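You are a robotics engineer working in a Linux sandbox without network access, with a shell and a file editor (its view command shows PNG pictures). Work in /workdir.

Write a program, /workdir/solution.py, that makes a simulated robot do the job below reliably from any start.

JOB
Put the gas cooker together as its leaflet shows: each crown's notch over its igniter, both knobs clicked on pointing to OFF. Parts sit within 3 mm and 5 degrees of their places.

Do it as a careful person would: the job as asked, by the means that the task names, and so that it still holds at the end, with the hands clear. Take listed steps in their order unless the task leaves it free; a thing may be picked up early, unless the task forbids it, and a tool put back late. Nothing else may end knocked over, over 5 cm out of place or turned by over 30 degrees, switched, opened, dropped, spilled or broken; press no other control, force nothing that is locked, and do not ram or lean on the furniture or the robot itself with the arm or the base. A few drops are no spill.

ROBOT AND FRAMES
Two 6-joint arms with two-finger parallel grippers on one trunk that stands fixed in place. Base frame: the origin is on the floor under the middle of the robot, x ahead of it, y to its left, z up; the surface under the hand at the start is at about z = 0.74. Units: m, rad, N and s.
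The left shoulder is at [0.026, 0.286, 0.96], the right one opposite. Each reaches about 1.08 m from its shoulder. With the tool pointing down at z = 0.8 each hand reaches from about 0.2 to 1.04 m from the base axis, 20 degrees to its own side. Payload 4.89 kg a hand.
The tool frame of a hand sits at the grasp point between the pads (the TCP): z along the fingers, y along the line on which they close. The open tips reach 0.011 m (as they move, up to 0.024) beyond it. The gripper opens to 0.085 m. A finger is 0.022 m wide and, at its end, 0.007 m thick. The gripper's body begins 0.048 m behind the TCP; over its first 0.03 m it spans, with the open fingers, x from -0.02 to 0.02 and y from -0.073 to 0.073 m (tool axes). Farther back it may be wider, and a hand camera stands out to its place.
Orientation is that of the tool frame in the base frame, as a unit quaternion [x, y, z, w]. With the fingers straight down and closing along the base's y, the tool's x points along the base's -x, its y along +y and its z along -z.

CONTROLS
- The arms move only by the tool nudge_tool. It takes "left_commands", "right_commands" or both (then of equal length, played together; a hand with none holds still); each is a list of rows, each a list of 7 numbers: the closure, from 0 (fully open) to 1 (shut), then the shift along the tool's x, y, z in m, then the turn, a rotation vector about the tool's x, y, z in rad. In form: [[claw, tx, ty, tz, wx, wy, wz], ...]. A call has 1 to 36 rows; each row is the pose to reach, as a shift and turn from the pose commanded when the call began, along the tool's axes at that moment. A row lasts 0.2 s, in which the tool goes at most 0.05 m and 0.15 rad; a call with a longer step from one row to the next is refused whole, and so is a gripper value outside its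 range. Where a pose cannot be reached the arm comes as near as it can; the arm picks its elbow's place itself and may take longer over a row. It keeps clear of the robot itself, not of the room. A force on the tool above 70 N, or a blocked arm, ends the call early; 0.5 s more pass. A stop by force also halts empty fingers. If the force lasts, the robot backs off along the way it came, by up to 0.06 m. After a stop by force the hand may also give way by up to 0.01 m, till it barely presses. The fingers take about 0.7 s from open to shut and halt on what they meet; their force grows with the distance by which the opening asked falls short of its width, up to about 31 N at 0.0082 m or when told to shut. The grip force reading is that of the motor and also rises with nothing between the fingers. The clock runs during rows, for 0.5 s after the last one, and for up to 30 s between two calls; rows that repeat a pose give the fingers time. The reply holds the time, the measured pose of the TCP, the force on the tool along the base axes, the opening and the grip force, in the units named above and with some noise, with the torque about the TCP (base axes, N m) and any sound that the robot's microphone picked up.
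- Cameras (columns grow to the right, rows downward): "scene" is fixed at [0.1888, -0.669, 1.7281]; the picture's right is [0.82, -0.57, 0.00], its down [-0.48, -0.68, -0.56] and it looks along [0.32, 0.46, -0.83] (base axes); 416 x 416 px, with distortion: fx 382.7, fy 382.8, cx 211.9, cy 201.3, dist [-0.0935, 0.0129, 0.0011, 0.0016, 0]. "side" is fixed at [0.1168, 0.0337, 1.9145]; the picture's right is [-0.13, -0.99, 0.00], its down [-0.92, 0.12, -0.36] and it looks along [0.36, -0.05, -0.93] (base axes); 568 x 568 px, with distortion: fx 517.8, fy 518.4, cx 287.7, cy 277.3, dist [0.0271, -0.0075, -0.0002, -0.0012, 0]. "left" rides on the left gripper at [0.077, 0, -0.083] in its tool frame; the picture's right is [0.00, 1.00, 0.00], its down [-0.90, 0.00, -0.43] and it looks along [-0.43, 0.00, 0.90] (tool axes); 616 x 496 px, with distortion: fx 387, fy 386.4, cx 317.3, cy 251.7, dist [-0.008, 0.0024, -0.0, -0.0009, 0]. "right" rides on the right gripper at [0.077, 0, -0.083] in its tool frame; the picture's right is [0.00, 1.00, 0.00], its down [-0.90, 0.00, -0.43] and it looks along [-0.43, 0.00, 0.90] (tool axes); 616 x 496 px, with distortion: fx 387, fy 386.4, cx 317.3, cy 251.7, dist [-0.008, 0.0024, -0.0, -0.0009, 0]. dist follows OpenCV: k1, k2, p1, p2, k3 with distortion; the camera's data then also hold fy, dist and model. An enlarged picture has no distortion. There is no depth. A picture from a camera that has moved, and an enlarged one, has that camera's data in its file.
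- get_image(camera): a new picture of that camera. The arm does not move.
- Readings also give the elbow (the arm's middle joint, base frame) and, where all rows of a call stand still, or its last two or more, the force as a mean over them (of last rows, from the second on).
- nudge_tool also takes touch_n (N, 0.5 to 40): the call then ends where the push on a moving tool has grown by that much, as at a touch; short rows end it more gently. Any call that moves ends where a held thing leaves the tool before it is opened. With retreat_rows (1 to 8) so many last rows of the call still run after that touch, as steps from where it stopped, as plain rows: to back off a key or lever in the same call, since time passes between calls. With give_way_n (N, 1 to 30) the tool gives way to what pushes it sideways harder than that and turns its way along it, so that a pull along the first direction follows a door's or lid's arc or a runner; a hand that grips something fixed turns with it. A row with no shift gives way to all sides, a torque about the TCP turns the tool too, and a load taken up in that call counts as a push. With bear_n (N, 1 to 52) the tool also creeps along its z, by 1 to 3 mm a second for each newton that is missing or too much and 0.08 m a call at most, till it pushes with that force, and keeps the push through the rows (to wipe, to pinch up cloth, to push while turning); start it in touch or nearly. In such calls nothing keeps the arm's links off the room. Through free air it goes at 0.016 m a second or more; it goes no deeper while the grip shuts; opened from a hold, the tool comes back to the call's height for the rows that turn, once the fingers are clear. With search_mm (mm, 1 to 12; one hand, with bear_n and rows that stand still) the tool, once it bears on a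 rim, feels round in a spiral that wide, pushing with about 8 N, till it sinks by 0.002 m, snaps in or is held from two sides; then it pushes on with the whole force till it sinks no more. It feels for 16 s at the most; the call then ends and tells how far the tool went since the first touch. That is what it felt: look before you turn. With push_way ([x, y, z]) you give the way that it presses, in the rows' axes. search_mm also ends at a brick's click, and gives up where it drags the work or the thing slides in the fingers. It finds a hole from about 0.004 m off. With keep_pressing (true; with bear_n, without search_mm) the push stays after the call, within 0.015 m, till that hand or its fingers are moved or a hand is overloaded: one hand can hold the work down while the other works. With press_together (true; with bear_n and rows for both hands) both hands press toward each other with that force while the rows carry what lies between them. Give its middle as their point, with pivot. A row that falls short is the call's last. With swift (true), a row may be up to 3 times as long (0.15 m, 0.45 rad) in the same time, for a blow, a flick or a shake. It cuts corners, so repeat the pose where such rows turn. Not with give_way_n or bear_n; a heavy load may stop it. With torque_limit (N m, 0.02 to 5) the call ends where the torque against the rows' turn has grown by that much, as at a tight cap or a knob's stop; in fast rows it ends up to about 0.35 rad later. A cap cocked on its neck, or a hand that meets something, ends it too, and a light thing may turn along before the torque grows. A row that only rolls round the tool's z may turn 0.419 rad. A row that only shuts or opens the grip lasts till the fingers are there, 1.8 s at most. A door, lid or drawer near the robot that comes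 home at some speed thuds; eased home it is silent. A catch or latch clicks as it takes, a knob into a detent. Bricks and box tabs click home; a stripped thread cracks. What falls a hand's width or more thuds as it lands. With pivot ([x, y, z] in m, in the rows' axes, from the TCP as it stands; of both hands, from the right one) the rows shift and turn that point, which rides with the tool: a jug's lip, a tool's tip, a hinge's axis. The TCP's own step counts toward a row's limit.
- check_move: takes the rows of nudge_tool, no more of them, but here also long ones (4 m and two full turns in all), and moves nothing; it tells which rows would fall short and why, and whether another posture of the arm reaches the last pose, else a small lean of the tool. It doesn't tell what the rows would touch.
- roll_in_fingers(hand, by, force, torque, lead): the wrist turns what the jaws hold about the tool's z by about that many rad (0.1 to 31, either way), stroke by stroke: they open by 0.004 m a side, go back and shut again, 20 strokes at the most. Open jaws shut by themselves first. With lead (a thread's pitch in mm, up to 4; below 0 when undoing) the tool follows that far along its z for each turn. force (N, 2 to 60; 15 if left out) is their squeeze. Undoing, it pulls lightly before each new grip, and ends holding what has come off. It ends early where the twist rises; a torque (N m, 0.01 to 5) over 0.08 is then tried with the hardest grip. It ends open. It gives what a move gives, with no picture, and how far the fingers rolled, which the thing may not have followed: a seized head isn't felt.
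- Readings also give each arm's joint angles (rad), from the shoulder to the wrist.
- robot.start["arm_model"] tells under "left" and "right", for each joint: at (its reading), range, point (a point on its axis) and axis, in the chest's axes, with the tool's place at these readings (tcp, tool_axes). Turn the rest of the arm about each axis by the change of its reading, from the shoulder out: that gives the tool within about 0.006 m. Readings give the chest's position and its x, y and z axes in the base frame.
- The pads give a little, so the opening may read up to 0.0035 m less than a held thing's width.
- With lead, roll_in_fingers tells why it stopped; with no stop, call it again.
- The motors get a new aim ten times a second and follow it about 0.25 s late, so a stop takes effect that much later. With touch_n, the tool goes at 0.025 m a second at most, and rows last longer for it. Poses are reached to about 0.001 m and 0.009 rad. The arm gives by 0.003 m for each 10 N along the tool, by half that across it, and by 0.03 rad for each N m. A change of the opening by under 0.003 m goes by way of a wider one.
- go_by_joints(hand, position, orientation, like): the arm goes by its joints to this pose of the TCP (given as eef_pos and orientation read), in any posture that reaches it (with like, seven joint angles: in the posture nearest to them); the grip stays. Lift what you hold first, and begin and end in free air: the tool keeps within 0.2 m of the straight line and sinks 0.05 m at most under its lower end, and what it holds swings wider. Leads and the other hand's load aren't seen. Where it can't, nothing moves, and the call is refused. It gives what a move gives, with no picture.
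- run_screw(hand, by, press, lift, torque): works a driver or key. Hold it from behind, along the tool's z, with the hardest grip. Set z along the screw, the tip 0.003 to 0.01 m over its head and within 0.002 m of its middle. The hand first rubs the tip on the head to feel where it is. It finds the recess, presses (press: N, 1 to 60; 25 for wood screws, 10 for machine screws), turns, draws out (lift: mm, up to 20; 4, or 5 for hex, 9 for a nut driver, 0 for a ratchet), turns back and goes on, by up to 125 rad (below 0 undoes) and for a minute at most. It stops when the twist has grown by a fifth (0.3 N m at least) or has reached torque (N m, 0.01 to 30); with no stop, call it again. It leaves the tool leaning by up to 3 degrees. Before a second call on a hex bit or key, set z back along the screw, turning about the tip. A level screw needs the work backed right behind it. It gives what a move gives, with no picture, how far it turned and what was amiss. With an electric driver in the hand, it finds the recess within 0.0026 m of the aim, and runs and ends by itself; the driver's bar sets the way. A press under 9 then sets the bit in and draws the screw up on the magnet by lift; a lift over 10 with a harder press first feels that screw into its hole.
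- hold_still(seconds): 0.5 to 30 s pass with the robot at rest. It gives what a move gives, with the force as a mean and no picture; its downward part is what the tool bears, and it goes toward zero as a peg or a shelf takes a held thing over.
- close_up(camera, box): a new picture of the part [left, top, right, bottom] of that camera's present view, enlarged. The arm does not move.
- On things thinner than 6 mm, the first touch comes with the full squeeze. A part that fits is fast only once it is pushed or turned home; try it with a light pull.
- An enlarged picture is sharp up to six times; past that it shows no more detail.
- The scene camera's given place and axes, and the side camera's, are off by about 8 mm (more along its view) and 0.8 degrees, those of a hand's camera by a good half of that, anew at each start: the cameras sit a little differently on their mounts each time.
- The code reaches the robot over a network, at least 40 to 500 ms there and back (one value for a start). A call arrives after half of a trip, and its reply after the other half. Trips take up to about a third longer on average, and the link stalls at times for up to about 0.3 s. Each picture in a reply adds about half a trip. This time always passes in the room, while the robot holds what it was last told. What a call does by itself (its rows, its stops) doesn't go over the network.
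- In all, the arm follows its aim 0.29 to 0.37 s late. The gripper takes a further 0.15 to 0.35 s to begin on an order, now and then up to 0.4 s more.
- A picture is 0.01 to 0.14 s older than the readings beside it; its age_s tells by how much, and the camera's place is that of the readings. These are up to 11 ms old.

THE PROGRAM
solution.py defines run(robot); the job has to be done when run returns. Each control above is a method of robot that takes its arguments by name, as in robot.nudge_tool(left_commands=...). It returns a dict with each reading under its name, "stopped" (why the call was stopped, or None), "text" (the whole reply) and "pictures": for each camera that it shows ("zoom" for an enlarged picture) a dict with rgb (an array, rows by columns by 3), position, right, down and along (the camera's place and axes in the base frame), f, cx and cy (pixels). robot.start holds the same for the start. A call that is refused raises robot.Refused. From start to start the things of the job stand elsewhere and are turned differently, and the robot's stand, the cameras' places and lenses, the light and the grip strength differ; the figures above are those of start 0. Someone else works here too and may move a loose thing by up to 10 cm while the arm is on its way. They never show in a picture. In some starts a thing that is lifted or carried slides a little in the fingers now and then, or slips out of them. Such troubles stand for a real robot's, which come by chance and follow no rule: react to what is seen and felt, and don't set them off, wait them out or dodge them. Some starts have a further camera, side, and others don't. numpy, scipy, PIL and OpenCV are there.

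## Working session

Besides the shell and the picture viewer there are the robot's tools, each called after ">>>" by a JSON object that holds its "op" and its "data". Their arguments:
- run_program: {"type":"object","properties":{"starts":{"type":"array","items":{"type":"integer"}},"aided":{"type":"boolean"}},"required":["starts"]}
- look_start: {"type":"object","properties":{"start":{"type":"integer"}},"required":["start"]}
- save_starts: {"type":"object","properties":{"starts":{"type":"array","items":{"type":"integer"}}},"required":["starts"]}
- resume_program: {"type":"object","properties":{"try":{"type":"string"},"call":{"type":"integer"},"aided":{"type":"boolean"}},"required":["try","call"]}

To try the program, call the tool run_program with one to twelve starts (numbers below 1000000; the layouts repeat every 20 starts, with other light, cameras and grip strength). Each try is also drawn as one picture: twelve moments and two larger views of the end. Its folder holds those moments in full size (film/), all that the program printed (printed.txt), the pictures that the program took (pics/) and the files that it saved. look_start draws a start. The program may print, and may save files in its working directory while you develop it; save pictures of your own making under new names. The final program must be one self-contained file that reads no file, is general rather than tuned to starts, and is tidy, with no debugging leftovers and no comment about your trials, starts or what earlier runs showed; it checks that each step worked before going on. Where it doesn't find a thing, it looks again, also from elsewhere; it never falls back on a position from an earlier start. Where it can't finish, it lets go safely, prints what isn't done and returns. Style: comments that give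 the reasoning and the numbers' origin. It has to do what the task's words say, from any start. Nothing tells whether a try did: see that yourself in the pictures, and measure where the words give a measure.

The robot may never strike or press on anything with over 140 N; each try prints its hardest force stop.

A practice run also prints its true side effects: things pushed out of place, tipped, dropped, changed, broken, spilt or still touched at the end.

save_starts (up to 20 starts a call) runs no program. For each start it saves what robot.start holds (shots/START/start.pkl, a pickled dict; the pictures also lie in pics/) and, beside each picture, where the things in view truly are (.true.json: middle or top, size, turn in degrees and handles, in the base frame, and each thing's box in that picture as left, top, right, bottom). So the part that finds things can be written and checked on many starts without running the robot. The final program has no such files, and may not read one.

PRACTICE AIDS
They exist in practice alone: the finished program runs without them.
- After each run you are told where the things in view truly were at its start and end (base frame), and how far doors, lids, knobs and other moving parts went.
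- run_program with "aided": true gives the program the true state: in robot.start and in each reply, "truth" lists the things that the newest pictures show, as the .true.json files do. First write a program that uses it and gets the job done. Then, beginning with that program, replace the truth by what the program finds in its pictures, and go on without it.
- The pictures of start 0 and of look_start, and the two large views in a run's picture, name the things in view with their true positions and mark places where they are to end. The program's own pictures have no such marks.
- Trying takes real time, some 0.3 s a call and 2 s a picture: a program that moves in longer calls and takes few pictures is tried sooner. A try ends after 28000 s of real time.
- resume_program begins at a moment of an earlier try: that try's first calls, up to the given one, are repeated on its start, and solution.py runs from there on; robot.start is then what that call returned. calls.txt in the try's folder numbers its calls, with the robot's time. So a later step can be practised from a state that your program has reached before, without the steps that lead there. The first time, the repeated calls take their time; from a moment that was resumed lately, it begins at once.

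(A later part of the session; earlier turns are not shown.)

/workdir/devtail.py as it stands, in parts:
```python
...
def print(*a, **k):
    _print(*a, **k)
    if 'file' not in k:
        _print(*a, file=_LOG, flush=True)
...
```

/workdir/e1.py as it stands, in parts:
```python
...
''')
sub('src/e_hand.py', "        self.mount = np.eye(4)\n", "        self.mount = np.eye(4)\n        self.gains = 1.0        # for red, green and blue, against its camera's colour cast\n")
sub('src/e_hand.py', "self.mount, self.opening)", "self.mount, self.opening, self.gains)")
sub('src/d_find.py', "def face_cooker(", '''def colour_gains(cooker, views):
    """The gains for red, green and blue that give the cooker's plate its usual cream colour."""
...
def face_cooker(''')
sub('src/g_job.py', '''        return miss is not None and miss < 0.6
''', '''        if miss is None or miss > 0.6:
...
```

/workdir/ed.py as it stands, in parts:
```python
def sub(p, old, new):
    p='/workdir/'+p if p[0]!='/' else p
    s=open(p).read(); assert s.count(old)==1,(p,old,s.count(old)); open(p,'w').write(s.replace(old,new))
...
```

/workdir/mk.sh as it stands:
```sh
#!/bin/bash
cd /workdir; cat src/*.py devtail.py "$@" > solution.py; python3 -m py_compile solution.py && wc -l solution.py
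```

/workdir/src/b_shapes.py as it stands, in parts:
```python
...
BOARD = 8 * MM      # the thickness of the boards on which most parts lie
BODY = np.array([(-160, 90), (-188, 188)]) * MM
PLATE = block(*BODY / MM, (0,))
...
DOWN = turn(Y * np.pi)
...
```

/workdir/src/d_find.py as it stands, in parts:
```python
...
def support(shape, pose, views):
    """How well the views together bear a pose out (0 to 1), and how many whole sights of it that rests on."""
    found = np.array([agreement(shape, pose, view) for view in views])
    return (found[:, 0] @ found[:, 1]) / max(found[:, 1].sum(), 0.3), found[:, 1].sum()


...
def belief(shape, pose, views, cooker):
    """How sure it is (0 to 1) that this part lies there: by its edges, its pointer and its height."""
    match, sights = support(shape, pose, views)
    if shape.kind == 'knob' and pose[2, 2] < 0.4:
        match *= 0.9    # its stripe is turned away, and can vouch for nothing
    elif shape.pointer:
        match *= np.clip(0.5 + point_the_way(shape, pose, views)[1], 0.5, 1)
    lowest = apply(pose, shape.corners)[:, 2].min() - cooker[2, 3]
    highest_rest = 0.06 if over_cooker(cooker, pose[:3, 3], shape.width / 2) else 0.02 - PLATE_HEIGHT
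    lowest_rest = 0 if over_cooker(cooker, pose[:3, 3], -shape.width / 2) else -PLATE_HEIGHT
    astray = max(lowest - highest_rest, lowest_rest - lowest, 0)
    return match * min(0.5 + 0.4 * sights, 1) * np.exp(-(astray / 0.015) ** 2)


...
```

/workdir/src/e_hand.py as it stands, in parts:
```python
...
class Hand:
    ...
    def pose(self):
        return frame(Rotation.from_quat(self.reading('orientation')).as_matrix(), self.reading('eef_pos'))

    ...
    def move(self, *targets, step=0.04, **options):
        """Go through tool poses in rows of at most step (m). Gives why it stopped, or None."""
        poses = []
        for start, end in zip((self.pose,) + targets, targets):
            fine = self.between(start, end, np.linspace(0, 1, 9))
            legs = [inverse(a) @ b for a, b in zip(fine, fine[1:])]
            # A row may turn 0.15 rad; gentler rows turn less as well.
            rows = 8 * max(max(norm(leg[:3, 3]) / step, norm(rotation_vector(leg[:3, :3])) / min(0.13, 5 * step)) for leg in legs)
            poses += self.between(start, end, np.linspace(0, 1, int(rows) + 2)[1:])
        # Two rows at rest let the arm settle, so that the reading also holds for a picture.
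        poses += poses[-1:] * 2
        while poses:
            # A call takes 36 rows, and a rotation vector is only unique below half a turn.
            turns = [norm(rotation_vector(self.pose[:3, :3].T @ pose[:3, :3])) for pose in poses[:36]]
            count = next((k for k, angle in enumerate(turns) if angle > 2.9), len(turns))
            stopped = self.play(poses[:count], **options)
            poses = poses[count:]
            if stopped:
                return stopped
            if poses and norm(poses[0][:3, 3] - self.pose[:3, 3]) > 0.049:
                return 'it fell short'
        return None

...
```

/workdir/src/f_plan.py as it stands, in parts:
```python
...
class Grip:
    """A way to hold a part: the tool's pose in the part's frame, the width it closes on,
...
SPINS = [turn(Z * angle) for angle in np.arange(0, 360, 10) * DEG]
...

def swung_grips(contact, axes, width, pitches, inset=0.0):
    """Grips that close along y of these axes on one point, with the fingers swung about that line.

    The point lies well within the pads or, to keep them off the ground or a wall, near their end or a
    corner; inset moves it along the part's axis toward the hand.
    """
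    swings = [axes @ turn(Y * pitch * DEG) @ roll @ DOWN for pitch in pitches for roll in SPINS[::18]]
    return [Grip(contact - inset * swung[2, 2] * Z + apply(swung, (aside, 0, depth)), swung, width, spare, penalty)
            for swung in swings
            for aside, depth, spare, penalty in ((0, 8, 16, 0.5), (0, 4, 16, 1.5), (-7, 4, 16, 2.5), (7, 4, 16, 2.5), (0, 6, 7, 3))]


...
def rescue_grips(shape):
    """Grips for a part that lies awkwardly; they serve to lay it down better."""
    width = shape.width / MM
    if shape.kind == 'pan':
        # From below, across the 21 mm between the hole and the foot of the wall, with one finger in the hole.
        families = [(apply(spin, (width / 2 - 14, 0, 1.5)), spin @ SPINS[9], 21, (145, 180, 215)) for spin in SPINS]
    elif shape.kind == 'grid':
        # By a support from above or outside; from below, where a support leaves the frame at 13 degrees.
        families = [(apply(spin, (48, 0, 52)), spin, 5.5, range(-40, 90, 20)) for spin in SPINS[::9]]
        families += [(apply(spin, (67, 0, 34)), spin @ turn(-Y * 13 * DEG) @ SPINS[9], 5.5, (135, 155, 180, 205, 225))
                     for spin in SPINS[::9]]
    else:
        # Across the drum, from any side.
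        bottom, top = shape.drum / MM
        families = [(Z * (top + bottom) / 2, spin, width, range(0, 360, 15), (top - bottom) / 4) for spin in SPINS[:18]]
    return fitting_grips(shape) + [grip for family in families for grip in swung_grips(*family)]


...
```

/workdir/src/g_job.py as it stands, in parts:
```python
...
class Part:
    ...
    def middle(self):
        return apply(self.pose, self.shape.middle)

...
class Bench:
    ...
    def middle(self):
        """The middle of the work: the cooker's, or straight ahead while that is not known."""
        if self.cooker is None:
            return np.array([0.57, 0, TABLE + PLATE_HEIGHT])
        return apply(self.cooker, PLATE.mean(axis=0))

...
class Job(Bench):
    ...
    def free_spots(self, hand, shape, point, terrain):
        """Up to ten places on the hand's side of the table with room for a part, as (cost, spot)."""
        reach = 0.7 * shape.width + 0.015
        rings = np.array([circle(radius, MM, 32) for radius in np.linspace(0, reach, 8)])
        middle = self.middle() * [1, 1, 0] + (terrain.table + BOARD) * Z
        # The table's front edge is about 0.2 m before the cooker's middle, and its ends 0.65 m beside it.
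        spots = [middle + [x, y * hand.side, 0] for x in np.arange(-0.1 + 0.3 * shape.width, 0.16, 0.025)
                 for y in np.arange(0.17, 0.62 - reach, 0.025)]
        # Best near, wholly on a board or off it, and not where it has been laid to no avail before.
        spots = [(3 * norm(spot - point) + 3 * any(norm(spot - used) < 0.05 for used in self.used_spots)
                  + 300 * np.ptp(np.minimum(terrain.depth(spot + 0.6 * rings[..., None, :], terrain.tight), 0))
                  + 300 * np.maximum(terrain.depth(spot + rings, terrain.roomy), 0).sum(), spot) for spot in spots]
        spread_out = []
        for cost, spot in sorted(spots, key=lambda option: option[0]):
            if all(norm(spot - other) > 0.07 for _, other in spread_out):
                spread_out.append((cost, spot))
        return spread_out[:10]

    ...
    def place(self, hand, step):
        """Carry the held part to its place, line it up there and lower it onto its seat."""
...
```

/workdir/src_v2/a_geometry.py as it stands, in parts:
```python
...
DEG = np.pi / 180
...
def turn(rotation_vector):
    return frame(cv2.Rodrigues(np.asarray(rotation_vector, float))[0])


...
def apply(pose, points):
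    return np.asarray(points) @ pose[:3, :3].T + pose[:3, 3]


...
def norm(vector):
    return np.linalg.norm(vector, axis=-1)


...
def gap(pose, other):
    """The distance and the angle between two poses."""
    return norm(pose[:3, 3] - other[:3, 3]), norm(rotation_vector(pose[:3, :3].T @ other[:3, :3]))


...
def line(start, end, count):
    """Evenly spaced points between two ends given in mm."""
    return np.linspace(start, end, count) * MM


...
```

```bash
cd /workdir && cp -r src src_v3 && python3 - <<'E'
from ed import *
sub('src/d_find.py','''    """How sure it is (0 to 1) that this part lies there: by its edges, its pointer and its height."""
    match, sights = support(shape, pose, views)
    if shape.kind == 'knob' and pose[2, 2] < 0.4:
''','''    """How sure it is (0 to 1) that this part lies there: by its edges, its pointer and its place."""
    match, sights = support(shape, pose, views)
    if shape.kind in ('pan', 'cap'):
        match *= 1 - 0.25 * (1 - pose[2, 2] ** 2) ** 2  # on end it is a sliver, for which any straight edge can pass
    elif shape.kind == 'knob' and pose[2, 2] < 0.4:
''')
sub('src/d_find.py','''    astray = max(lowest - highest_rest, lowest_rest - lowest, 0)
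''','''    overhang = apply(cooker, PLATE.mean(axis=0))[0] - TABLE_FRONT - apply(pose, shape.middle)[0]
    astray = max(lowest - highest_rest, lowest_rest - lowest, overhang - 0.04, 0)
''')
sub('src/b_shapes.py','''BODY = np.array''','''TABLE_FRONT = 0.2   # about how far the table's front edge lies before the cooker's middle
BODY = np.array''')
sub('src/g_job.py','''        # The table's front edge is about 0.2 m before the cooker's middle, and its ends 0.65 m beside it.
        spots = [middle + [x, y * hand.side, 0] for x in np.arange(-0.1 + 0.3 * shape.width, 0.16, 0.025)''',
'''        # Well within the table, whose ends are about 0.65 m beside the cooker's middle.
        spots = [middle + [x, y * hand.side, 0] for x in np.arange(0.1 + 0.3 * shape.width - TABLE_FRONT, 0.16, 0.025)''')
sub('src/f_plan.py','''def swung_grips(contact, axes, width, pitches, inset=0.0):
    """Grips that close along y of these axes on one point, with the fingers swung about that line.

    The point lies well within the pads or, to keep them off the ground or a wall, near their end or a
    corner; inset moves it along the part's axis toward the hand.
    """
    swings = [axes @ turn(Y * pitch * DEG) @ roll @ DOWN for pitch in pitches for roll in SPINS[::18]]
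    return [Grip(contact - inset * swung[2, 2] * Z + apply(swung, (aside, 0, depth)), swung, width, spare, penalty)
            for swung in swings
            for aside, depth, spare, penalty in ((0, 8, 16, 0.5), (0, 4, 16, 1.5), (-7, 4, 16, 2.5), (7, 4, 16, 2.5), (0, 6, 7, 3))]
''','''# Where on the pads a part is taken (aside, depth), the spare opening (all mm) and the penalty:
# well within them or, to keep them off the ground or a wall, near their end or a corner.
HOLDS = (0, 8, 16, 0.5), (0, 4, 16, 1.5), (-7, 4, 16, 2.5), (7, 4, 16, 2.5), (0, 6, 7, 3)


def swung_grips(contact, axes, width, pitches, inset=0.0, holds=HOLDS):
    """Grips that close along y of these axes on one point, with the fingers swung about that line.

    inset moves the point along the part's axis toward the hand.
    """
    swings = [axes @ turn(Y * pitch * DEG) @ roll @ DOWN for pitch in pitches for roll in SPINS[::18]]
    return [Grip(contact - inset * swung[2, 2] * Z + apply(swung, (aside, 0, depth)), swung, width, spare, penalty)
            for swung in swings for aside, depth, spare, penalty in holds]
''')
sub('src/f_plan.py','''        # From below, across the 21 mm between the hole and the foot of the wall, with one finger in the hole.
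        families = [(apply(spin, (width / 2 - 14, 0, 1.5)), spin @ SPINS[9], 21, (145, 180, 215)) for spin in SPINS]
''','''        # From below, across the 21 mm between the hole and the foot of the wall; a finger only fits amid the hole.
        families = [(apply(spin, (width / 2 - 14, 0, 1.5)), spin @ SPINS[9], 21, (145, 160, 180, 200, 215), 0, HOLDS[:2])
                    for spin in SPINS]
''')
sub('src/e_hand.py','''            if poses and norm(poses[0][:3, 3] - self.pose[:3, 3]) > 0.049:
''','''            if poses and np.any(np.greater(gap(self.pose, poses[0]), (0.049, 0.149))):
''')
E
cat src/a_geometry.py | sed -n 1,111p; cat t14.py; cat cases.py | head -30
```

```text
import copy
import functools
import itertools

import cv2
import numpy as np
from scipy import ndimage, optimize, spatial
from scipy.spatial.transform import Rotation

MM = 0.001
DEG = np.pi / 180
X, Y, Z = np.eye(3)
TABLE = 0.74  # the stated height of the work surface; only a first guess, till the cooker is measured


# ---------------------------------------------------------------------------
# Poses (4 x 4 matrices) and point sets
# ---------------------------------------------------------------------------

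def frame(axes=None, origin=(0, 0, 0)):
    pose = np.eye(4)
    if axes is not None:
        pose[:3, :3] = axes
    pose[:3, 3] = origin
    return pose


def shift(vector):
    return frame(None, vector)


def turn(rotation_vector):
    return frame(cv2.Rodrigues(np.asarray(rotation_vector, float))[0])


def turned(pose, rotation_vector, about=None):
    """The pose turned about a point (its own origin if none is given), in base axes."""
    about = pose[:3, 3] if about is None else np.asarray(about)
    return shift(about) @ turn(rotation_vector) @ shift(-about) @ pose


def inverse(pose):
    return frame(pose[:3, :3].T, -pose[:3, :3].T @ pose[:3, 3])


def apply(pose, points):
    return np.asarray(points) @ pose[:3, :3].T + pose[:3, 3]


def rotation_vector(axes):
    return Rotation.from_matrix(axes).as_rotvec()


def swing(start, end):
    """The shortest rotation that takes one unit vector to another."""
    axis = np.cross(start, end)
    sine = np.linalg.norm(axis)
    angle = np.arctan2(sine, np.dot(start, end))
    return axis / sine * angle if sine > 1e-9 else X * angle


def norm(vector):
    return np.linalg.norm(vector, axis=-1)


def wrap(angle, period=2 * np.pi):
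    return (angle + period / 2) % period - period / 2


def tilt_of(pose):
    return np.arccos(np.clip(pose[2, 2], -1, 1))


def yaw_of(pose):
    return np.arctan2(pose[1, 0], pose[0, 0])


def gap(pose, other):
    """The distance and the angle between two poses."""
    return norm(pose[:3, 3] - other[:3, 3]), norm(rotation_vector(pose[:3, :3].T @ other[:3, :3]))


def heading(angle):
    return np.stack([np.cos(angle), np.sin(angle), np.zeros_like(angle)], axis=-1)


def circle(radius, z, count=48):
    return radius * heading(np.arange(count) * 2 * np.pi / count) + z * Z


def line(start, end, count):
    """Evenly spaced points between two ends given in mm."""
    return np.linspace(start, end, count) * MM


def lathe(*profile, count=48):
    """Corner points of a solid of revolution, from (radius, height) pairs in mm."""
    return np.vstack([circle(r * MM, z * MM, count) for r, z in profile])


def block(xs, ys, zs):
    """Corner points of a box, from its spans in mm."""
    return np.array(list(itertools.product(xs, ys, zs))) * MM


def rod(start, end, radius):
    """Corner points of a round wire with rounded ends, all in mm."""
    start, end = np.array(start) * MM, np.array(end) * MM
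    length = norm(end - start) / MM
    ends = [(radius, 0), (0.7 * radius, -0.7 * radius), (radius, length), (0.7 * radius, length + 0.7 * radius)]
    return apply(shift(start) @ turn(swing(Z, (end - start) / norm(end - start))), lathe(*ends, count=16))
from cases import *
def things(c):
    ck=c['cooker']; return [(SHAPES[n],ck@p) for n,p in c['fitted']]+[(COOKER,ck)]
def terr(c):
    ck=c['cooker']; return Terrain(ck[2,3]-PLATE_HEIGHT,[apply(ck,h) for h in cooker_hulls()]+[apply(p,h) for s,p in things(c) for h in s.solids])
def masked(c,v,low=False):
    return v.without([apply(p,h) for s,p in things(c) if s.cue==c['shape'].cue for h in s.hulls]+([apply(c['cooker'],PLATE)] if low else []))
if __name__=='__main__':
  rng=np.random.default_rng(1); ims=[]
  for k,c in enumerate(cases()):
    if k==16 or (len(sys.argv)>1 and str(k) not in sys.argv[1:]): continue
    s=c['shape']; vs=[masked(c,v) for v in cviews(c)[:2]]; t0=time.time()
    cs=candidates(s,vs[:1],c['cooker'],c['c']+[*rng.normal(0,.02,2),0],0.15)
    d=[norm((apply(p,s.middle)-c['c'])[:2]) for _,p in cs]
    out=f"{k} {s.name} {c['truth']['tilt']} cands "+' '.join('%.2f/%.0f'%(b,e*1000) for (b,_),e in zip(cs[:4],d))
    if cs:
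        j=int(np.argmin(d[:4])); t1=time.time()
        m,p=make_out(s,cs[j][1],vs,c['cooker'],terr(c)); e=norm(apply(p,s.middle)-c['c'])*1000
        out+=' | %.2f err %.1f tilt %.0f t %.1f %.1f %s'%(m,e,tilt_of(p)/DEG,t1-t0,time.time()-t1,'BAD' if e>3.5 or abs(tilt_of(p)/DEG-c['truth']['tilt'])>7 else '')
        ims.append(label(draw(vs[1],[(s,p)],gain=1.6,crop=(c['c'],max(s.width*.75,.035),200)),f"{k} {c['truth']['tilt']} {m:.2f}"))
    print(out,flush=True)
  sheet(ims,7,200)
from dbg import *
def cases(pat='014_*'):
    out=[]
    for f in sorted(glob.glob(f'/workdir/runs/{pat}/case*.pkl')):
        c=pickle.load(open(f,'rb')); c['run']=f.split('/')[-2]; c['shape']=SHAPES[c['name']]; c['c']=np.array(c['truth']['centre']); out.append(c)
    return out
def cviews(c): return [RV(c['run'],c['first']+k) for k in (1,2,3)]
def sheet(ims,cols,size,f='v/p1.png'):
    ims=[cv2.resize(i,(size,size)) for i in ims]
    while len(ims)%cols: ims.append(ims[0]*0)
    cv2.imwrite(f,np.vstack([np.hstack(ims[i:i+cols]) for i in range(0,len(ims),cols)]))
def label(im,t): cv2.putText(im,t,(4,16),0,.5,(0,0,255),1,cv2.LINE_AA); return im
```

```bash
cd /workdir && time python3 t14.py 2>&1 | cut -c1-130
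```

```text
0 large crown 180 cands 0.78/0 | 0.83 err 0.2 tilt 180 t 0.2 0.5 
1 small crown 35 cands 0.79/1 | 0.69 err 0.9 tilt 31 t 0.3 0.2 
2 small cap 24 cands 0.59/2 0.28/75 0.28/46 | 0.74 err 3.0 tilt 24 t 0.3 0.3 
3 grid 28 cands 0.32/7 0.26/82 0.24/67 0.23/128 | 0.76 err 0.8 tilt 28 t 2.0 10.1 
4 knob 25 cands 0.61/1 0.33/92 0.32/46 | 0.69 err 0.4 tilt 24 t 0.6 0.3 
5 knob 0 cands 0.78/1 | 0.84 err 2.7 tilt 0 t 0.2 0.1 
6 large cap 90 cands 0.40/83 0.33/7 | 0.56 err 0.8 tilt 87 t 0.5 8.1 
7 small cap 25 cands 0.52/3 0.37/103 0.32/112 | 0.69 err 0.9 tilt 24 t 0.3 0.3 
8 grid 23 cands 0.28/9 0.25/64 0.25/74 0.24/132 | 0.72 err 0.2 tilt 24 t 1.1 11.0 
9 grid 18 cands 0.32/2 0.26/60 0.24/64 0.24/65 | 0.78 err 0.3 tilt 18 t 1.2 9.5 
10 knob 163 cands 0.34/5 0.31/126 0.31/69 0.31/88 | 0.71 err 0.3 tilt 164 t 0.7 9.5 
11 large cap 19 cands 0.56/2 0.31/148 | 0.71 err 0.7 tilt 18 t 0.8 0.1 
12 small cap 46 cands 0.52/3 0.30/17 0.28/11 | 0.51 err 1.7 tilt 36 t 0.6 9.5 BAD
13 grid 180 cands 0.46/1 0.27/70 0.26/63 0.26/65 | 0.76 err 0.4 tilt 180 t 1.2 12.1 
14 grid 180 cands 0.49/0 0.26/59 0.26/64 0.25/78 | 0.79 err 1.2 tilt 180 t 1.0 11.1 
15 knob 138 cands 0.40/9 | 0.51 err 0.9 tilt 139 t 0.3 6.3 
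17 large crown 0 cands 0.72/1 | 0.79 err 0.7 tilt 0 t 0.1 0.2 
18 large cap 0 cands 0.64/0 0.30/98 | 0.75 err 0.7 tilt 0 t 0.3 0.1 
19 grid 141 cands 0.28/18 0.26/59 0.25/152 0.24/56 | 0.78 err 0.8 tilt 141 t 1.0 9.1 
20 grid 30 cands 0.30/8 0.25/152 0.24/85 0.24/57 | 0.78 err 0.8 tilt 30 t 1.6 10.1 
21 knob 0 cands 0.83/1 0.34/90 0.34/101 0.33/116 | 0.87 err 1.2 tilt 0 t 0.6 0.1 
22 knob 0 cands 0.76/1 0.74/70 0.37/144 | 0.82 err 0.8 tilt 0 t 0.4 0.1 
23 large cap 180 cands 0.69/1 0.32/109 | 0.72 err 0.7 tilt 178 t 0.3 0.2 
24 grid 180 cands 0.36/1 0.24/80 0.24/79 | 0.75 err 1.4 tilt 180 t 0.8 12.2 
25 grid 23 cands 0.30/6 0.27/59 0.26/76 0.25/70 | 0.74 err 1.0 tilt 23 t 1.2 7.6 
26 knob 0 cands 0.48/3 0.33/59 0.31/72 0.30/83 | 0.66 err 0.5 tilt 0 t 0.5 0.1 
27 small drip pan 15 cands 0.45/3 0.23/81 | 0.69 err 1.1 tilt 7 t 0.2 0.1 BAD
28 large cap 180 cands 0.87/0 | 0.85 err 0.8 tilt 178 t 0.2 0.2 
29 small cap 8 cands 0.69/1 | 0.67 err 1.4 tilt 0 t 0.3 0.1 BAD
30 grid 33 cands 0.25/76 0.25/56 0.25/77 0.24/17 | 0.70 err 0.8 tilt 33 t 1.4 9.6 
31 knob 90 cands 0.38/3 0.29/110 | 0.75 err 0.8 tilt 90 t 0.4 4.2 
32 knob 138 cands 0.38/1 0.37/101 0.36/110 0.30/22 | 0.45 err 0.6 tilt 137 t 0.7 3.6 
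real	2m53.548s
user	1m43.738s
sys	1m37.393s
```

```bash
cd /workdir && ./mk.sh
```

```text
2055 solution.py
```

>>> {"op": "run_program", "data": {"starts": [300,301,302,303,304,305,306,307,308,309,310,311]}}

```text
start 300: the program ran to its end; ended at 502 s after 254 calls; force stops 0; side effects: none; picture: runs/026_start300/film.png
truly, at the start (base frame, m): cooker body middle [0.504, -0.07, 0.788], turned -90.0 degrees; large drip pan middle [0.413, -0.48, 0.756], turned -57.0 degrees; large burner crown middle [0.501, -0.349, 0.76], turned 137.0 degrees; large cooker ring cap middle [0.595, -0.349, 0.756], turned -21.0 degrees; square cooker grid middle [0.645, -0.504, 0.772], turned 78.0 degrees; small drip pan middle [0.382, 0.323, 0.756], turned -170.0 degrees; small burner crown middle [0.519, 0.18, 0.76], turned -26.0 degrees; small cooker ring cap middle [0.691, 0.207, 0.756], turned 80.0 degrees; square cooker grid middle [0.643, 0.394, 0.772], turned 156.0 degrees; gas knob middle [0.677, 0.039, 0.754], turned -94.0 degrees; gas knob middle [0.392, 0.201, 0.762], turned -20.0 degrees; parts board middle [0.528, 0.276, 0.744], turned -88.0 degrees; parts board middle [0.503, -0.421, 0.744], turned -93.0 degrees; gas cooker leaflet middle [0.833, -0.062, 0.873], turned -87.0 degrees
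truly, at the end (base frame, m): cooker body middle [0.504, -0.07, 0.788], turned -90.0 degrees; large drip pan middle [0.529, 0.022, 0.81], turned 2.0 degrees; large burner crown middle [0.528, 0.021, 0.826], turned -180.0 degrees; large cooker ring cap middle [0.528, 0.021, 0.839], turned 24.0 degrees; square cooker grid middle [0.529, -0.162, 0.83], turned 0.0 degrees; small drip pan middle [0.528, -0.162, 0.81], turned 159.0 degrees; small burner crown middle [0.528, -0.162, 0.826], turned -180.0 degrees; small cooker ring cap middle [0.528, -0.163, 0.839], turned 50.0 degrees; square cooker grid middle [0.528, 0.023, 0.83], turned 90.0 degrees; gas knob middle [0.405, -0.162, 0.818], turned -90.0 degrees; gas knob middle [0.405, 0.022, 0.818], turned -90.0 degrees; parts board middle [0.503, -0.421, 0.744], turned -93.0 degrees; parts board middle [0.528, 0.276, 0.744], turned -88.0 degrees
The cooker is put together.

start 301: the program ran to its end; ended at 674 s after 300 calls; force stops 0; side effects: none; picture: runs/026_start301/film.png
truly, at the start (base frame, m): cooker body middle [0.554, 0.03, 0.788], turned -90.0 degrees; large drip pan middle [0.44, -0.425, 0.756], turned -70.0 degrees; large burner crown middle [0.448, -0.238, 0.76], turned -146.0 degrees; large cooker ring cap middle [0.564, -0.249, 0.756], turned -105.0 degrees; square cooker grid middle [0.611, -0.404, 0.772], turned 83.0 degrees; small drip pan middle [0.401, 0.503, 0.756], turned 90.0 degrees; small burner crown middle [0.533, 0.459, 0.76], turned 2.0 degrees; small cooker ring cap middle [0.393, 0.332, 0.756], turned 38.0 degrees; square cooker grid middle [0.679, 0.464, 0.772], turned -99.0 degrees; gas knob middle [0.731, -0.118, 0.754], turned 78.0 degrees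; gas knob middle [0.653, 0.313, 0.762], turned -92.0 degrees; parts board middle [0.55, 0.399, 0.744], turned -88.0 degrees; parts board middle [0.556, -0.325, 0.744], turned -91.0 degrees
truly, at the end (base frame, m): cooker body middle [0.554, 0.03, 0.788], turned -90.0 degrees; large drip pan middle [0.579, 0.123, 0.81], turned -27.0 degrees; large burner crown middle [0.578, 0.121, 0.826], turned -180.0 degrees; large cooker ring cap middle [0.577, 0.121, 0.839], turned -70.0 degrees; square cooker grid middle [0.579, -0.062, 0.83], turned 0.0 degrees; small drip pan middle [0.579, -0.062, 0.81], turned 32.0 degrees; small burner crown middle [0.578, -0.062, 0.826], turned -180.0 degrees; small cooker ring cap middle [0.579, -0.063, 0.839], turned -7.0 degrees; square cooker grid middle [0.578, 0.122, 0.83], turned 0.0 degrees; gas knob middle [0.455, -0.062, 0.818], turned -90.0 degrees; gas knob middle [0.455, 0.122, 0.818], turned -90.0 degrees; parts board middle [0.55, 0.399, 0.744], turned -88.0 degrees; parts board middle [0.556, -0.325, 0.744], turned -91.0 degrees
Trouble: the small crown slipped out of the fingers.
Trouble: the grid slipped out of the fingers.
Trouble: the knob slipped out of the fingers.
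Trouble: the knob slipped out of the fingers.
The cooker is put together.

start 302: the program ran to its end; ended at 498 s after 245 calls; force stops 0; side effects: none; picture: runs/026_start302/film.png
truly, at the start (base frame, m): cooker body middle [0.653, -0.036, 0.788], turned 5.0 degrees; large drip pan middle [0.508, -0.463, 0.756], turned 150.0 degrees; large burner crown middle [0.743, -0.365, 0.76], turned -99.0 degrees; large cooker ring cap middle [0.639, -0.317, 0.756], turned -90.0 degrees; square cooker grid middle [0.768, -0.515, 0.772], turned 72.0 degrees; small drip pan middle [0.608, 0.399, 0.755], turned -74.0 degrees; small burner crown middle [0.519, 0.2, 0.76], turned -64.0 degrees; small cooker ring cap middle [0.603, 0.205, 0.756], turned -13.0 degrees; square cooker grid middle [0.819, 0.318, 0.772], turned 94.0 degrees; gas knob middle [0.596, -0.231, 0.754], turned 146.0 degrees; gas knob middle [0.697, 0.275, 0.762], turned -100.0 degrees; parts board middle [0.654, -0.402, 0.744], turned -90.0 degrees; parts board middle [0.654, 0.262, 0.744], turned -90.0 degrees
truly, at the end (base frame, m): cooker body middle [0.653, -0.036, 0.788], turned 5.0 degrees; large drip pan middle [0.56, -0.022, 0.81], turned -175.0 degrees; large burner crown middle [0.559, -0.021, 0.826], turned -85.0 degrees; large cooker ring cap middle [0.56, -0.022, 0.839], turned -70.0 degrees; square cooker grid middle [0.742, -0.003, 0.83], turned 95.0 degrees; small drip pan middle [0.742, -0.005, 0.81], turned -100.0 degrees; small burner crown middle [0.742, -0.004, 0.826], turned -85.0 degrees; small cooker ring cap middle [0.742, -0.005, 0.839], turned -22.0 degrees; square cooker grid middle [0.559, -0.022, 0.83], turned 95.0 degrees; gas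 knob middle [0.571, -0.143, 0.818], turned 5.0 degrees; gas knob middle [0.754, -0.126, 0.818], turned 6.0 degrees; parts board middle [0.654, -0.402, 0.744], turned -90.0 degrees; parts board middle [0.654, 0.262, 0.744], turned -90.0 degrees
The cooker is put together.

start 303: the program ran to its end; ended at 507 s after 256 calls; force stops 0; side effects: none; picture: runs/026_start303/film.png
truly, at the start (base frame, m): cooker body middle [0.654, -0.02, 0.788], turned -90.0 degrees; large drip pan middle [0.534, -0.485, 0.756], turned -79.0 degrees; large burner crown middle [0.544, -0.267, 0.76], turned -145.0 degrees; large cooker ring cap middle [0.639, -0.267, 0.756], turned -90.0 degrees; square cooker grid middle [0.749, -0.432, 0.772], turned 93.0 degrees; small drip pan middle [0.541, 0.395, 0.756], turned 98.0 degrees; small burner crown middle [0.532, 0.243, 0.76], turned -6.0 degrees; small cooker ring cap middle [0.656, 0.265, 0.756], turned -75.0 degrees; square cooker grid middle [0.714, 0.45, 0.772], turned 112.0 degrees; gas knob middle [0.72, -0.289, 0.762], turned 78.0 degrees; gas knob middle [0.907, 0.317, 0.754], turned -166.0 degrees; parts board middle [0.673, 0.335, 0.744], turned -87.0 degrees; parts board middle [0.654, -0.352, 0.744], turned -90.0 degrees
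truly, at the end (base frame, m): cooker body middle [0.654, -0.02, 0.788], turned -90.0 degrees; large drip pan middle [0.679, 0.072, 0.81], turned -33.0 degrees; large burner crown middle [0.677, 0.072, 0.826], turned -180.0 degrees; large cooker ring cap middle [0.677, 0.072, 0.839], turned -120.0 degrees; square cooker grid middle [0.679, -0.112, 0.83], turned 90.0 degrees; small drip pan middle [0.678, -0.113, 0.81], turned 53.0 degrees; small burner crown middle [0.678, -0.113, 0.826], turned 180.0 degrees; small cooker ring cap middle [0.678, -0.112, 0.839], turned -105.0 degrees; square cooker grid middle [0.679, 0.073, 0.83], turned 180.0 degrees; gas knob middle [0.555, 0.072, 0.818], turned -90.0 degrees; gas knob middle [0.555, -0.112, 0.818], turned -90.0 degrees; parts board middle [0.654, -0.352, 0.744], turned -90.0 degrees; parts board middle [0.673, 0.335, 0.744], turned -87.0 degrees
The cooker is put together.

start 304: the program ran to its end; ended at 566 s after 309 calls; force stops 0; side effects: none; picture: runs/026_start304/film.png
truly, at the start (base frame, m): cooker body middle [0.604, -0.07, 0.788], turned -90.0 degrees; large drip pan middle [0.49, -0.495, 0.756], turned -170.0 degrees; large burner crown middle [0.702, -0.394, 0.76], turned -10.0 degrees; large cooker ring cap middle [0.554, -0.379, 0.756], turned -83.0 degrees; square cooker grid middle [0.649, -0.532, 0.772], turned 1.0 degrees; small drip pan middle [0.506, 0.37, 0.756], turned -79.0 degrees; small burner crown middle [0.435, 0.22, 0.76], turned 11.0 degrees; small cooker ring cap middle [0.624, 0.218, 0.756], turned -75.0 degrees; square cooker grid middle [0.733, 0.364, 0.772], turned -36.0 degrees; gas knob middle [0.48, -0.377, 0.762], turned 2.0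 degrees; gas knob middle [0.738, 0.183, 0.762], turned 168.0 degrees; parts board middle [0.598, 0.278, 0.744], turned -95.0 degrees; parts board middle [0.604, -0.402, 0.744], turned -90.0 degrees; gas cooker leaflet middle [0.92, -0.087, 0.873], turned -96.0 degrees
truly, at the end (base frame, m): cooker body middle [0.604, -0.07, 0.788], turned -90.0 degrees; large drip pan middle [0.628, 0.023, 0.81], turned -112.0 degrees; large burner crown middle [0.628, 0.021, 0.826], turned 180.0 degrees; large cooker ring cap middle [0.627, 0.021, 0.839], turned -53.0 degrees; square cooker grid middle [0.629, -0.162, 0.83], turned 0.0 degrees; small drip pan middle [0.629, -0.162, 0.81], turned -113.0 degrees; small burner crown middle [0.628, -0.162, 0.826], turned 180.0 degrees; small cooker ring cap middle [0.628, -0.161, 0.839], turned -105.0 degrees; square cooker grid middle [0.628, 0.022, 0.83], turned 90.0 degrees; gas knob middle [0.505, -0.162, 0.818], turned -90.0 degrees; gas knob middle [0.505, 0.022, 0.818], turned -90.0 degrees; parts board middle [0.598, 0.278, 0.744], turned -95.0 degrees; parts board middle [0.604, -0.402, 0.744], turned -90.0 degrees
Trouble: the large drip pan slipped out of the fingers.
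Trouble: the small drip pan slipped out of the fingers.
Trouble: the small cap is no longer where it was seen.
Trouble: the grid slipped out of the fingers.
The cooker is put together.

start 305: the program ran to its end; ended at 582 s after 267 calls; force stops 0; side effects: none; picture: runs/026_start305/film.png
truly, at the start (base frame, m): cooker body middle [0.604, -0.02, 0.788], turned -90.0 degrees; large drip pan middle [0.487, -0.388, 0.756], turned -18.0 degrees; large burner crown middle [0.507, -0.267, 0.76], turned 75.0 degrees; large cooker ring cap middle [0.589, -0.267, 0.756], turned -90.0 degrees; square cooker grid middle [0.743, -0.366, 0.776], turned 142.0 degrees; small drip pan middle [0.502, 0.406, 0.756], turned -9.0 degrees; small burner crown middle [0.514, 0.273, 0.76], turned 40.0 degrees; small cooker ring cap middle [0.618, 0.27, 0.756], turned -160.0 degrees; square cooker grid middle [0.74, 0.451, 0.772], turned -70.0 degrees; gas knob middle [0.78, -0.085, 0.754], turned 89.0 degrees; gas knob middle [0.705, 0.27, 0.762], turned -178.0 degrees; parts board middle [0.604, -0.352, 0.744], turned -90.0 degrees; parts board middle [0.634, 0.342, 0.744], turned -84.0 degrees
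truly, at the end (base frame, m): cooker body middle [0.604, -0.02, 0.788], turned -90.0 degrees; large drip pan middle [0.629, 0.073, 0.81], turned 41.0 degrees; large burner crown middle [0.628, 0.072, 0.826], turned -179.0 degrees; large cooker ring cap middle [0.628, 0.071, 0.839], turned -121.0 degrees; square cooker grid middle [0.628, -0.111, 0.83], turned 180.0 degrees; small drip pan middle [0.627, -0.112, 0.81], turned -55.0 degrees; small burner crown middle [0.629, -0.112, 0.826], turned 180.0 degrees; small cooker ring cap middle [0.629, -0.112, 0.839], turned 170.0 degrees; square cooker grid middle [0.628, 0.071, 0.83], turned 0.0 degrees; gas knob middle [0.505, -0.112, 0.818], turned -90.0 degrees; gas knob middle [0.505, 0.072, 0.818], turned -90.0 degrees; parts board middle [0.604, -0.352, 0.744], turned -90.0 degrees; parts board middle [0.634, 0.342, 0.744], turned -84.0 degrees
The cooker is put together.

start 306: the program ran to its end; ended at 570 s after 294 calls; force stops 0; side effects: none; picture: runs/026_start306/film.png
truly, at the start (base frame, m): cooker body middle [0.554, -0.07, 0.788], turned -90.0 degrees; large drip pan middle [0.41, -0.533, 0.754], turned -170.0 degrees; large burner crown middle [0.378, -0.329, 0.757], turned 172.0 degrees; large cooker ring cap middle [0.539, -0.317, 0.756], turned -90.0 degrees; square cooker grid middle [0.608, -0.451, 0.776], turned -76.0 degrees; small drip pan middle [0.49, 0.394, 0.756], turned -82.0 degrees; small burner crown middle [0.464, 0.172, 0.76], turned 98.0 degrees; small cooker ring cap middle [0.439, 0.29, 0.756], turned 75.0 degrees; square cooker grid middle [0.669, 0.351, 0.772], turned 122.0 degrees; gas knob middle [0.743, -0.342, 0.754], turned 127.0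 degrees; gas knob middle [0.692, 0.17, 0.762], turned -113.0 degrees; parts board middle [0.56, 0.272, 0.744], turned -92.0 degrees; gas cooker leaflet middle [0.877, -0.053, 0.873], turned -91.0 degrees; parts board middle [0.554, -0.402, 0.744], turned -90.0 degrees
truly, at the end (base frame, m): cooker body middle [0.554, -0.07, 0.788], turned -90.0 degrees; large drip pan middle [0.579, 0.023, 0.81], turned -109.0 degrees; large burner crown middle [0.578, 0.022, 0.826], turned 180.0 degrees; large cooker ring cap middle [0.579, 0.023, 0.839], turned 1.0 degrees; square cooker grid middle [0.578, -0.162, 0.83], turned -90.0 degrees; small drip pan middle [0.578, -0.163, 0.81], turned -98.0 degrees; small burner crown middle [0.578, -0.162, 0.826], turned -180.0 degrees; small cooker ring cap middle [0.577, -0.162, 0.839], turned 33.0 degrees; square cooker grid middle [0.578, 0.022, 0.83], turned -180.0 degrees; gas knob middle [0.455, -0.162, 0.818], turned -90.0 degrees; gas knob middle [0.455, 0.022, 0.818], turned -90.0 degrees; parts board middle [0.554, -0.402, 0.744], turned -90.0 degrees; parts board middle [0.56, 0.272, 0.744], turned -92.0 degrees
The cooker is put together.

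start 307: the program ran to its end; ended at 552 s after 291 calls; force stops 0; side effects: none; picture: runs/026_start307/film.png
truly, at the start (base frame, m): cooker body middle [0.508, 0.072, 0.788], turned -174.0 degrees; large drip pan middle [0.387, -0.393, 0.755], turned -77.0 degrees; large burner crown middle [0.36, -0.251, 0.76], turned 42.0 degrees; large cooker ring cap middle [0.536, -0.196, 0.756], turned 79.0 degrees; square cooker grid middle [0.573, -0.345, 0.772], turned 75.0 degrees; small drip pan middle [0.389, 0.521, 0.756], turned -104.0 degrees; small burner crown middle [0.455, 0.273, 0.752], turned -149.0 degrees; small cooker ring cap middle [0.533, 0.345, 0.756], turned -144.0 degrees; square cooker grid middle [0.548, 0.539, 0.772], turned 93.0 degrees; gas knob middle [0.645, -0.183, 0.762], turned -74.0 degrees; gas knob middle [0.673, 0.347, 0.762], turned -67.0 degrees; parts board middle [0.521, 0.417, 0.744], turned -87.0 degrees; parts board middle [0.504, -0.252, 0.744], turned -90.0 degrees; gas cooker leaflet middle [0.837, 0.099, 0.873], turned -91.0 degrees
truly, at the end (base frame, m): cooker body middle [0.508, 0.072, 0.788], turned -174.0 degrees; large drip pan middle [0.603, 0.057, 0.81], turned -38.0 degrees; large burner crown middle [0.602, 0.059, 0.826], turned 96.0 degrees; large cooker ring cap middle [0.602, 0.059, 0.839], turned 85.0 degrees; square cooker grid middle [0.602, 0.059, 0.83], turned 97.0 degrees; small drip pan middle [0.42, 0.038, 0.81], turned -172.0 degrees; small burner crown middle [0.419, 0.038, 0.826], turned 96.0 degrees; small cooker ring cap middle [0.419, 0.037, 0.839], turned 178.0 degrees; square cooker grid middle [0.419, 0.037, 0.83], turned 96.0 degrees; gas knob middle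 [0.405, 0.16, 0.818], turned -174.0 degrees; gas knob middle [0.588, 0.181, 0.818], turned -174.0 degrees; parts board middle [0.504, -0.252, 0.744], turned -90.0 degrees; parts board middle [0.521, 0.417, 0.744], turned -87.0 degrees
Trouble: the grid slipped out of the fingers.
Trouble: the grid slipped out of the fingers.
Trouble: the grid slipped out of the fingers.
Trouble: the grid slipped out of the fingers.
Trouble: the grid is no longer where it was seen.
The cooker is put together.

start 308: the program ran to its end; ended at 494 s after 244 calls; force stops 0; side effects: none; picture: runs/026_start308/film.png
truly, at the start (base frame, m): cooker body middle [0.604, -0.07, 0.788], turned -90.0 degrees; large drip pan middle [0.486, -0.526, 0.756], turned -63.0 degrees; large burner crown middle [0.519, -0.324, 0.76], turned -146.0 degrees; large cooker ring cap middle [0.637, -0.36, 0.756], turned -69.0 degrees; square cooker grid middle [0.701, -0.542, 0.772], turned -14.0 degrees; small drip pan middle [0.531, 0.397, 0.756], turned -135.0 degrees; small burner crown middle [0.704, 0.223, 0.76], turned -160.0 degrees; small cooker ring cap middle [0.573, 0.219, 0.756], turned -95.0 degrees; square cooker grid middle [0.752, 0.348, 0.772], turned 82.0 degrees; gas knob middle [0.78, -0.287, 0.762], turned -42.0 degrees; gas knob middle [0.751, 0.156, 0.762], turned -24.0 degrees; parts board middle [0.612, 0.267, 0.744], turned -91.0 degrees; parts board middle [0.627, -0.412, 0.744], turned -91.0 degrees
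truly, at the end (base frame, m): cooker body middle [0.604, -0.07, 0.788], turned -90.0 degrees; large drip pan middle [0.629, 0.022, 0.81], turned -5.0 degrees; large burner crown middle [0.628, 0.022, 0.826], turned -180.0 degrees; large cooker ring cap middle [0.627, 0.022, 0.839], turned -39.0 degrees; square cooker grid middle [0.628, -0.161, 0.83], turned 0.0 degrees; small drip pan middle [0.628, -0.163, 0.81], turned -149.0 degrees; small burner crown middle [0.628, -0.163, 0.826], turned -180.0 degrees; small cooker ring cap middle [0.628, -0.162, 0.839], turned -122.0 degrees; square cooker grid middle [0.629, 0.022, 0.83], turned -180.0 degrees; gas knob middle [0.505, -0.162, 0.818], turned -90.0 degrees; gas knob middle [0.505, 0.022, 0.818], turned -90.0 degrees; parts board middle [0.612, 0.267, 0.744], turned -91.0 degrees; parts board middle [0.627, -0.412, 0.744], turned -91.0 degrees
The cooker is put together.

start 309: the program ran to its end; ended at 620 s after 296 calls; force stops 0; side effects: none; picture: runs/026_start309/film.png
truly, at the start (base frame, m): cooker body middle [0.604, 0.03, 0.788], turned -90.0 degrees; large drip pan middle [0.513, -0.421, 0.756], turned 125.0 degrees; large burner crown middle [0.454, -0.259, 0.76], turned -25.0 degrees; large cooker ring cap middle [0.592, -0.254, 0.756], turned 22.0 degrees; square cooker grid middle [0.722, -0.398, 0.772], turned -158.0 degrees; small drip pan middle [0.472, 0.399, 0.756], turned 167.0 degrees; small burner crown middle [0.428, 0.262, 0.755], turned 4.0 degrees; small cooker ring cap middle [0.632, 0.319, 0.756], turned -128.0 degrees; square cooker grid middle [0.735, 0.48, 0.772], turned -178.0 degrees; gas knob middle [0.782, -0.225, 0.754], turned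 26.0 degrees; gas knob middle [0.779, 0.275, 0.759], turned 65.0 degrees; parts board middle [0.604, 0.362, 0.744], turned -90.0 degrees; parts board middle [0.604, -0.33, 0.744], turned -84.0 degrees
truly, at the end (base frame, m): cooker body middle [0.604, 0.03, 0.788], turned -90.0 degrees; large drip pan middle [0.629, 0.122, 0.81], turned 169.0 degrees; large burner crown middle [0.628, 0.123, 0.826], turned -180.0 degrees; large cooker ring cap middle [0.627, 0.123, 0.839], turned 53.0 degrees; square cooker grid middle [0.628, -0.063, 0.83], turned 90.0 degrees; small drip pan middle [0.628, -0.063, 0.81], turned 123.0 degrees; small burner crown middle [0.628, -0.062, 0.826], turned -180.0 degrees; small cooker ring cap middle [0.628, -0.062, 0.839], turned -163.0 degrees; square cooker grid middle [0.627, 0.123, 0.83], turned 90.0 degrees; gas knob middle [0.505, 0.122, 0.818], turned -90.0 degrees; gas knob middle [0.505, -0.062, 0.818], turned -90.0 degrees; parts board middle [0.604, 0.362, 0.744], turned -90.0 degrees; parts board middle [0.604, -0.33, 0.744], turned -84.0 degrees
Trouble: the grid is no longer where it was seen.
The cooker is put together.

start 310: the program ran to its end; ended at 545 s after 257 calls; force stops 0; side effects: none; picture: runs/026_start310/film.png
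truly, at the start (base frame, m): cooker body middle [0.504, -0.07, 0.788], turned -90.0 degrees; large drip pan middle [0.422, -0.559, 0.756], turned 20.0 degrees; large burner crown middle [0.403, -0.391, 0.76], turned 21.0 degrees; large cooker ring cap middle [0.549, -0.339, 0.756], turned 165.0 degrees; square cooker grid middle [0.663, -0.492, 0.772], turned 0.0 degrees; small drip pan middle [0.406, 0.421, 0.756], turned 175.0 degrees; small burner crown middle [0.652, 0.223, 0.76], turned 75.0 degrees; small cooker ring cap middle [0.433, 0.249, 0.756], turned -105.0 degrees; square cooker grid middle [0.569, 0.438, 0.772], turned 19.0 degrees; gas knob middle [0.664, -0.349, 0.762], turned -164.0 degrees; gas knob middle [0.681, 0.093, 0.754], turned -103.0 degrees; parts board middle [0.513, -0.425, 0.744], turned -87.0 degrees; parts board middle [0.496, 0.298, 0.744], turned -87.0 degrees; gas cooker leaflet middle [0.835, -0.11, 0.873], turned -90.0 degrees
truly, at the end (base frame, m): cooker body middle [0.504, -0.07, 0.788], turned -90.0 degrees; large drip pan middle [0.528, 0.021, 0.81], turned 80.0 degrees; large burner crown middle [0.529, 0.022, 0.826], turned -180.0 degrees; large cooker ring cap middle [0.529, 0.022, 0.839], turned -150.0 degrees; square cooker grid middle [0.528, -0.162, 0.83], turned 0.0 degrees; small drip pan middle [0.528, -0.162, 0.81], turned 129.0 degrees; small burner crown middle [0.529, -0.162, 0.826], turned -180.0 degrees; small cooker ring cap middle [0.528, -0.162, 0.839], turned -135.0 degrees; square cooker grid middle [0.527, 0.021, 0.83], turned 90.0 degrees; gas knob middle [0.405, -0.162, 0.818], turned -90.0 degrees; gas knob middle [0.405, 0.022, 0.818], turned -90.0 degrees; parts board middle [0.496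, 0.298, 0.744], turned -87.0 degrees; parts board middle [0.513, -0.425, 0.744], turned -87.0 degrees
The cooker is put together.

start 311: the program ran to its end; ended at 530 s after 243 calls; force stops 0; side effects: none; picture: runs/026_start311/film.png
truly, at the start (base frame, m): cooker body middle [0.504, -0.07, 0.788], turned -90.0 degrees; large drip pan middle [0.363, -0.458, 0.756], turned -149.0 degrees; large burner crown middle [0.519, -0.42, 0.76], turned 25.0 degrees; large cooker ring cap middle [0.685, -0.119, 0.748], turned 93.0 degrees; square cooker grid middle [0.662, -0.461, 0.772], turned -110.0 degrees; small drip pan middle [0.397, 0.354, 0.756], turned 141.0 degrees; small burner crown middle [0.325, 0.169, 0.755], turned 59.0 degrees; small cooker ring cap middle [0.69, -0.015, 0.748], turned 80.0 degrees; square cooker grid middle [0.596, 0.358, 0.772], turned 18.0 degrees; gas knob middle [0.534, -0.324, 0.762], turned -140.0 degrees; gas knob middle [0.489, 0.171, 0.762], turned 48.0 degrees; parts board middle [0.504, 0.262, 0.744], turned -90.0 degrees; parts board middle [0.504, -0.402, 0.744], turned -90.0 degrees; gas cooker leaflet middle [0.835, -0.08, 0.873], turned -91.0 degrees
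truly, at the end (base frame, m): cooker body middle [0.504, -0.07, 0.788], turned -90.0 degrees; large drip pan middle [0.528, 0.022, 0.81], turned -90.0 degrees; large burner crown middle [0.528, 0.022, 0.826], turned -179.0 degrees; large cooker ring cap middle [0.529, 0.022, 0.839], turned 124.0 degrees; square cooker grid middle [0.527, -0.162, 0.83], turned -90.0 degrees; small drip pan middle [0.528, -0.163, 0.81], turned 96.0 degrees; small burner crown middle [0.528, -0.163, 0.826], turned -180.0 degrees; small cooker ring cap middle [0.528, -0.163, 0.839], turned 35.0 degrees; square cooker grid middle [0.527, 0.022, 0.83], turned 90.0 degrees; gas knob middle [0.405, -0.162, 0.818], turned -90.0 degrees; gas knob middle [0.405, 0.022, 0.818], turned -90.0 degrees; parts board middle [0.504, 0.262, 0.744], turned -90.0 degrees; parts board middle [0.504, -0.402, 0.744], turned -90.0 degrees
The cooker is put together.
```

```bash
cd /workdir && cat > scan.py <<'E'
import glob,re,sys,collections,numpy as np
pats=sys.argv[1:]
fs=sorted(f for p in pats for f in glob.glob(f'runs/{p}*/log.txt'))
C=collections.Counter(); low=collections.defaultdict(list); chk=collections.defaultdict(list); mo=collections.defaultdict(list); inh=collections.defaultdict(list); clo=collections.defaultdict(list)
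for f in fs:
    r=f[5:-8]; kind=None
    for l in open(f):
        l=re.sub(r' +',' ',l.strip())
        m=re.search(r'in hand .*?(\w+) ([\d.]+) <',l)
        if m: kind=m[1]; inh[kind].append(float(m[2]))
        if '] call ' in l and not re.search("left the tool|'snap'",l): print(r,l[:200])
        m=re.search(r'lowered (\S+) ([-\d.e]+)',l)
        if m:
            C[kind]+=1
            if float(m[2])>0.0035: low[kind].append((r,round(float(m[2])*1000,1)))
        m=re.search(r'search (\w+)',l)
        if m: C['search '+m[1]]+=1
        m=re.search(r'check (.*?) (\d) ([\d.]+) ([\d.]+) (\w+) ([\d.]+)',l)
        if m:
            k=re.search('pan|crown|cap|grid|knob',m[1])[0]; chk[k].append((int(m[2]),float(m[3]),float(m[6])))
            if m[2]=='3': print(r,l[:120])
        m=re.search(r'closer .*?(\w+) ([\d.]+) ([\d.]+)',l)
        if m: clo[m[1]].append(float(m[2]))
        if 'cooker again' in l or 'grope' in l or 'meeting' in l: print(r,l[:170])
        if '] survey' in l: C['surveys']+=1
print(len(fs),'runs',dict(C))
for k in chk:
    a=np.array(chk[k]); print(k,'checks',len(a),'2nd',(a[:,0]==2).sum(),'3rd',(a[:,0]==3).sum(),'level',np.percentile(a[:,1],[0,5,50]).round(2),'misfit',np.percentile(a[:,2],[50,95,100]).round(2),'inhand',np.percentile(inh[k],[0,5,50]).round(2),'closer',np.percentile(clo[k],[5,10,50]).round(2),'\n    high',low[k][:14])
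E
python3 scan.py 023 024 026
```

```text
024_start209 [101 p33] cooker again 0.916 <[629.1 -12.1 802.7] tilt 0.0 yaw -1.1> <[627.5 30.1 802.7] tilt 0.0 yaw 0.0>
024_start209 [108 p36] check small drip pan 3 0.136 3 True 0.315
32 runs {'surveys': 34, 'pan': 66, 'crown': 68, 'cap': 69, 'grid': 65, 'knob': 64, 'search True': 26}
pan checks 149 2nd 1 3rd 1 level [0.13 0.58 0.65] misfit [0.37 0.63 0.75] inhand [0.36 0.62 0.68] closer [0.64 0.67 0.78] 
    high [('024_start211', 18.6)]
crown checks 69 2nd 0 3rd 0 level [0.71 0.77 0.82] misfit [0.32 0.51 0.55] inhand [0.69 0.71 0.76] closer [0.65 0.69 0.79] 
    high [('023_start206', 7.2), ('023_start207', 6.6), ('024_start216', 6.7), ('026_start308', 6.9)]
cap checks 137 2nd 2 3rd 0 level [0.67 0.71 0.78] misfit [0.37 0.65 0.78] inhand [0.63 0.65 0.71] closer [0.6  0.68 0.79] 
    high [('023_start200', 5.4), ('023_start204', 5.6), ('024_start211', 5.4), ('024_start211', 5.0), ('024_start211', 4.7)]
grid checks 133 2nd 1 3rd 0 level [0.75 0.78 0.83] misfit [0.35 0.58 0.78] inhand [0.66 0.66 0.71] closer [0.73 0.78 0.83] 
    high [('024_start217', 5.8)]
knob checks 128 2nd 0 3rd 0 level [0.63 0.69 0.76] misfit [0.61 0.71 0.75] inhand [0.63 0.64 0.73] closer [0.68 0.68 0.75] 
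    high [('023_start200', 12.1), ('023_start202', 14.4), ('023_start203', 13.0), ('023_start204', 12.5), ('023_start206', 13.5), ('023_start206', 12.8), ('024_start208', 13.9), ('024_start209', 16.1), ('024_start212', 11.4), ('024_start213', 12.7), ('024_start214', 12.5), ('024_start215', 11.8), ('024_start218', 13.8), ('026_start300', 14.3)]
```

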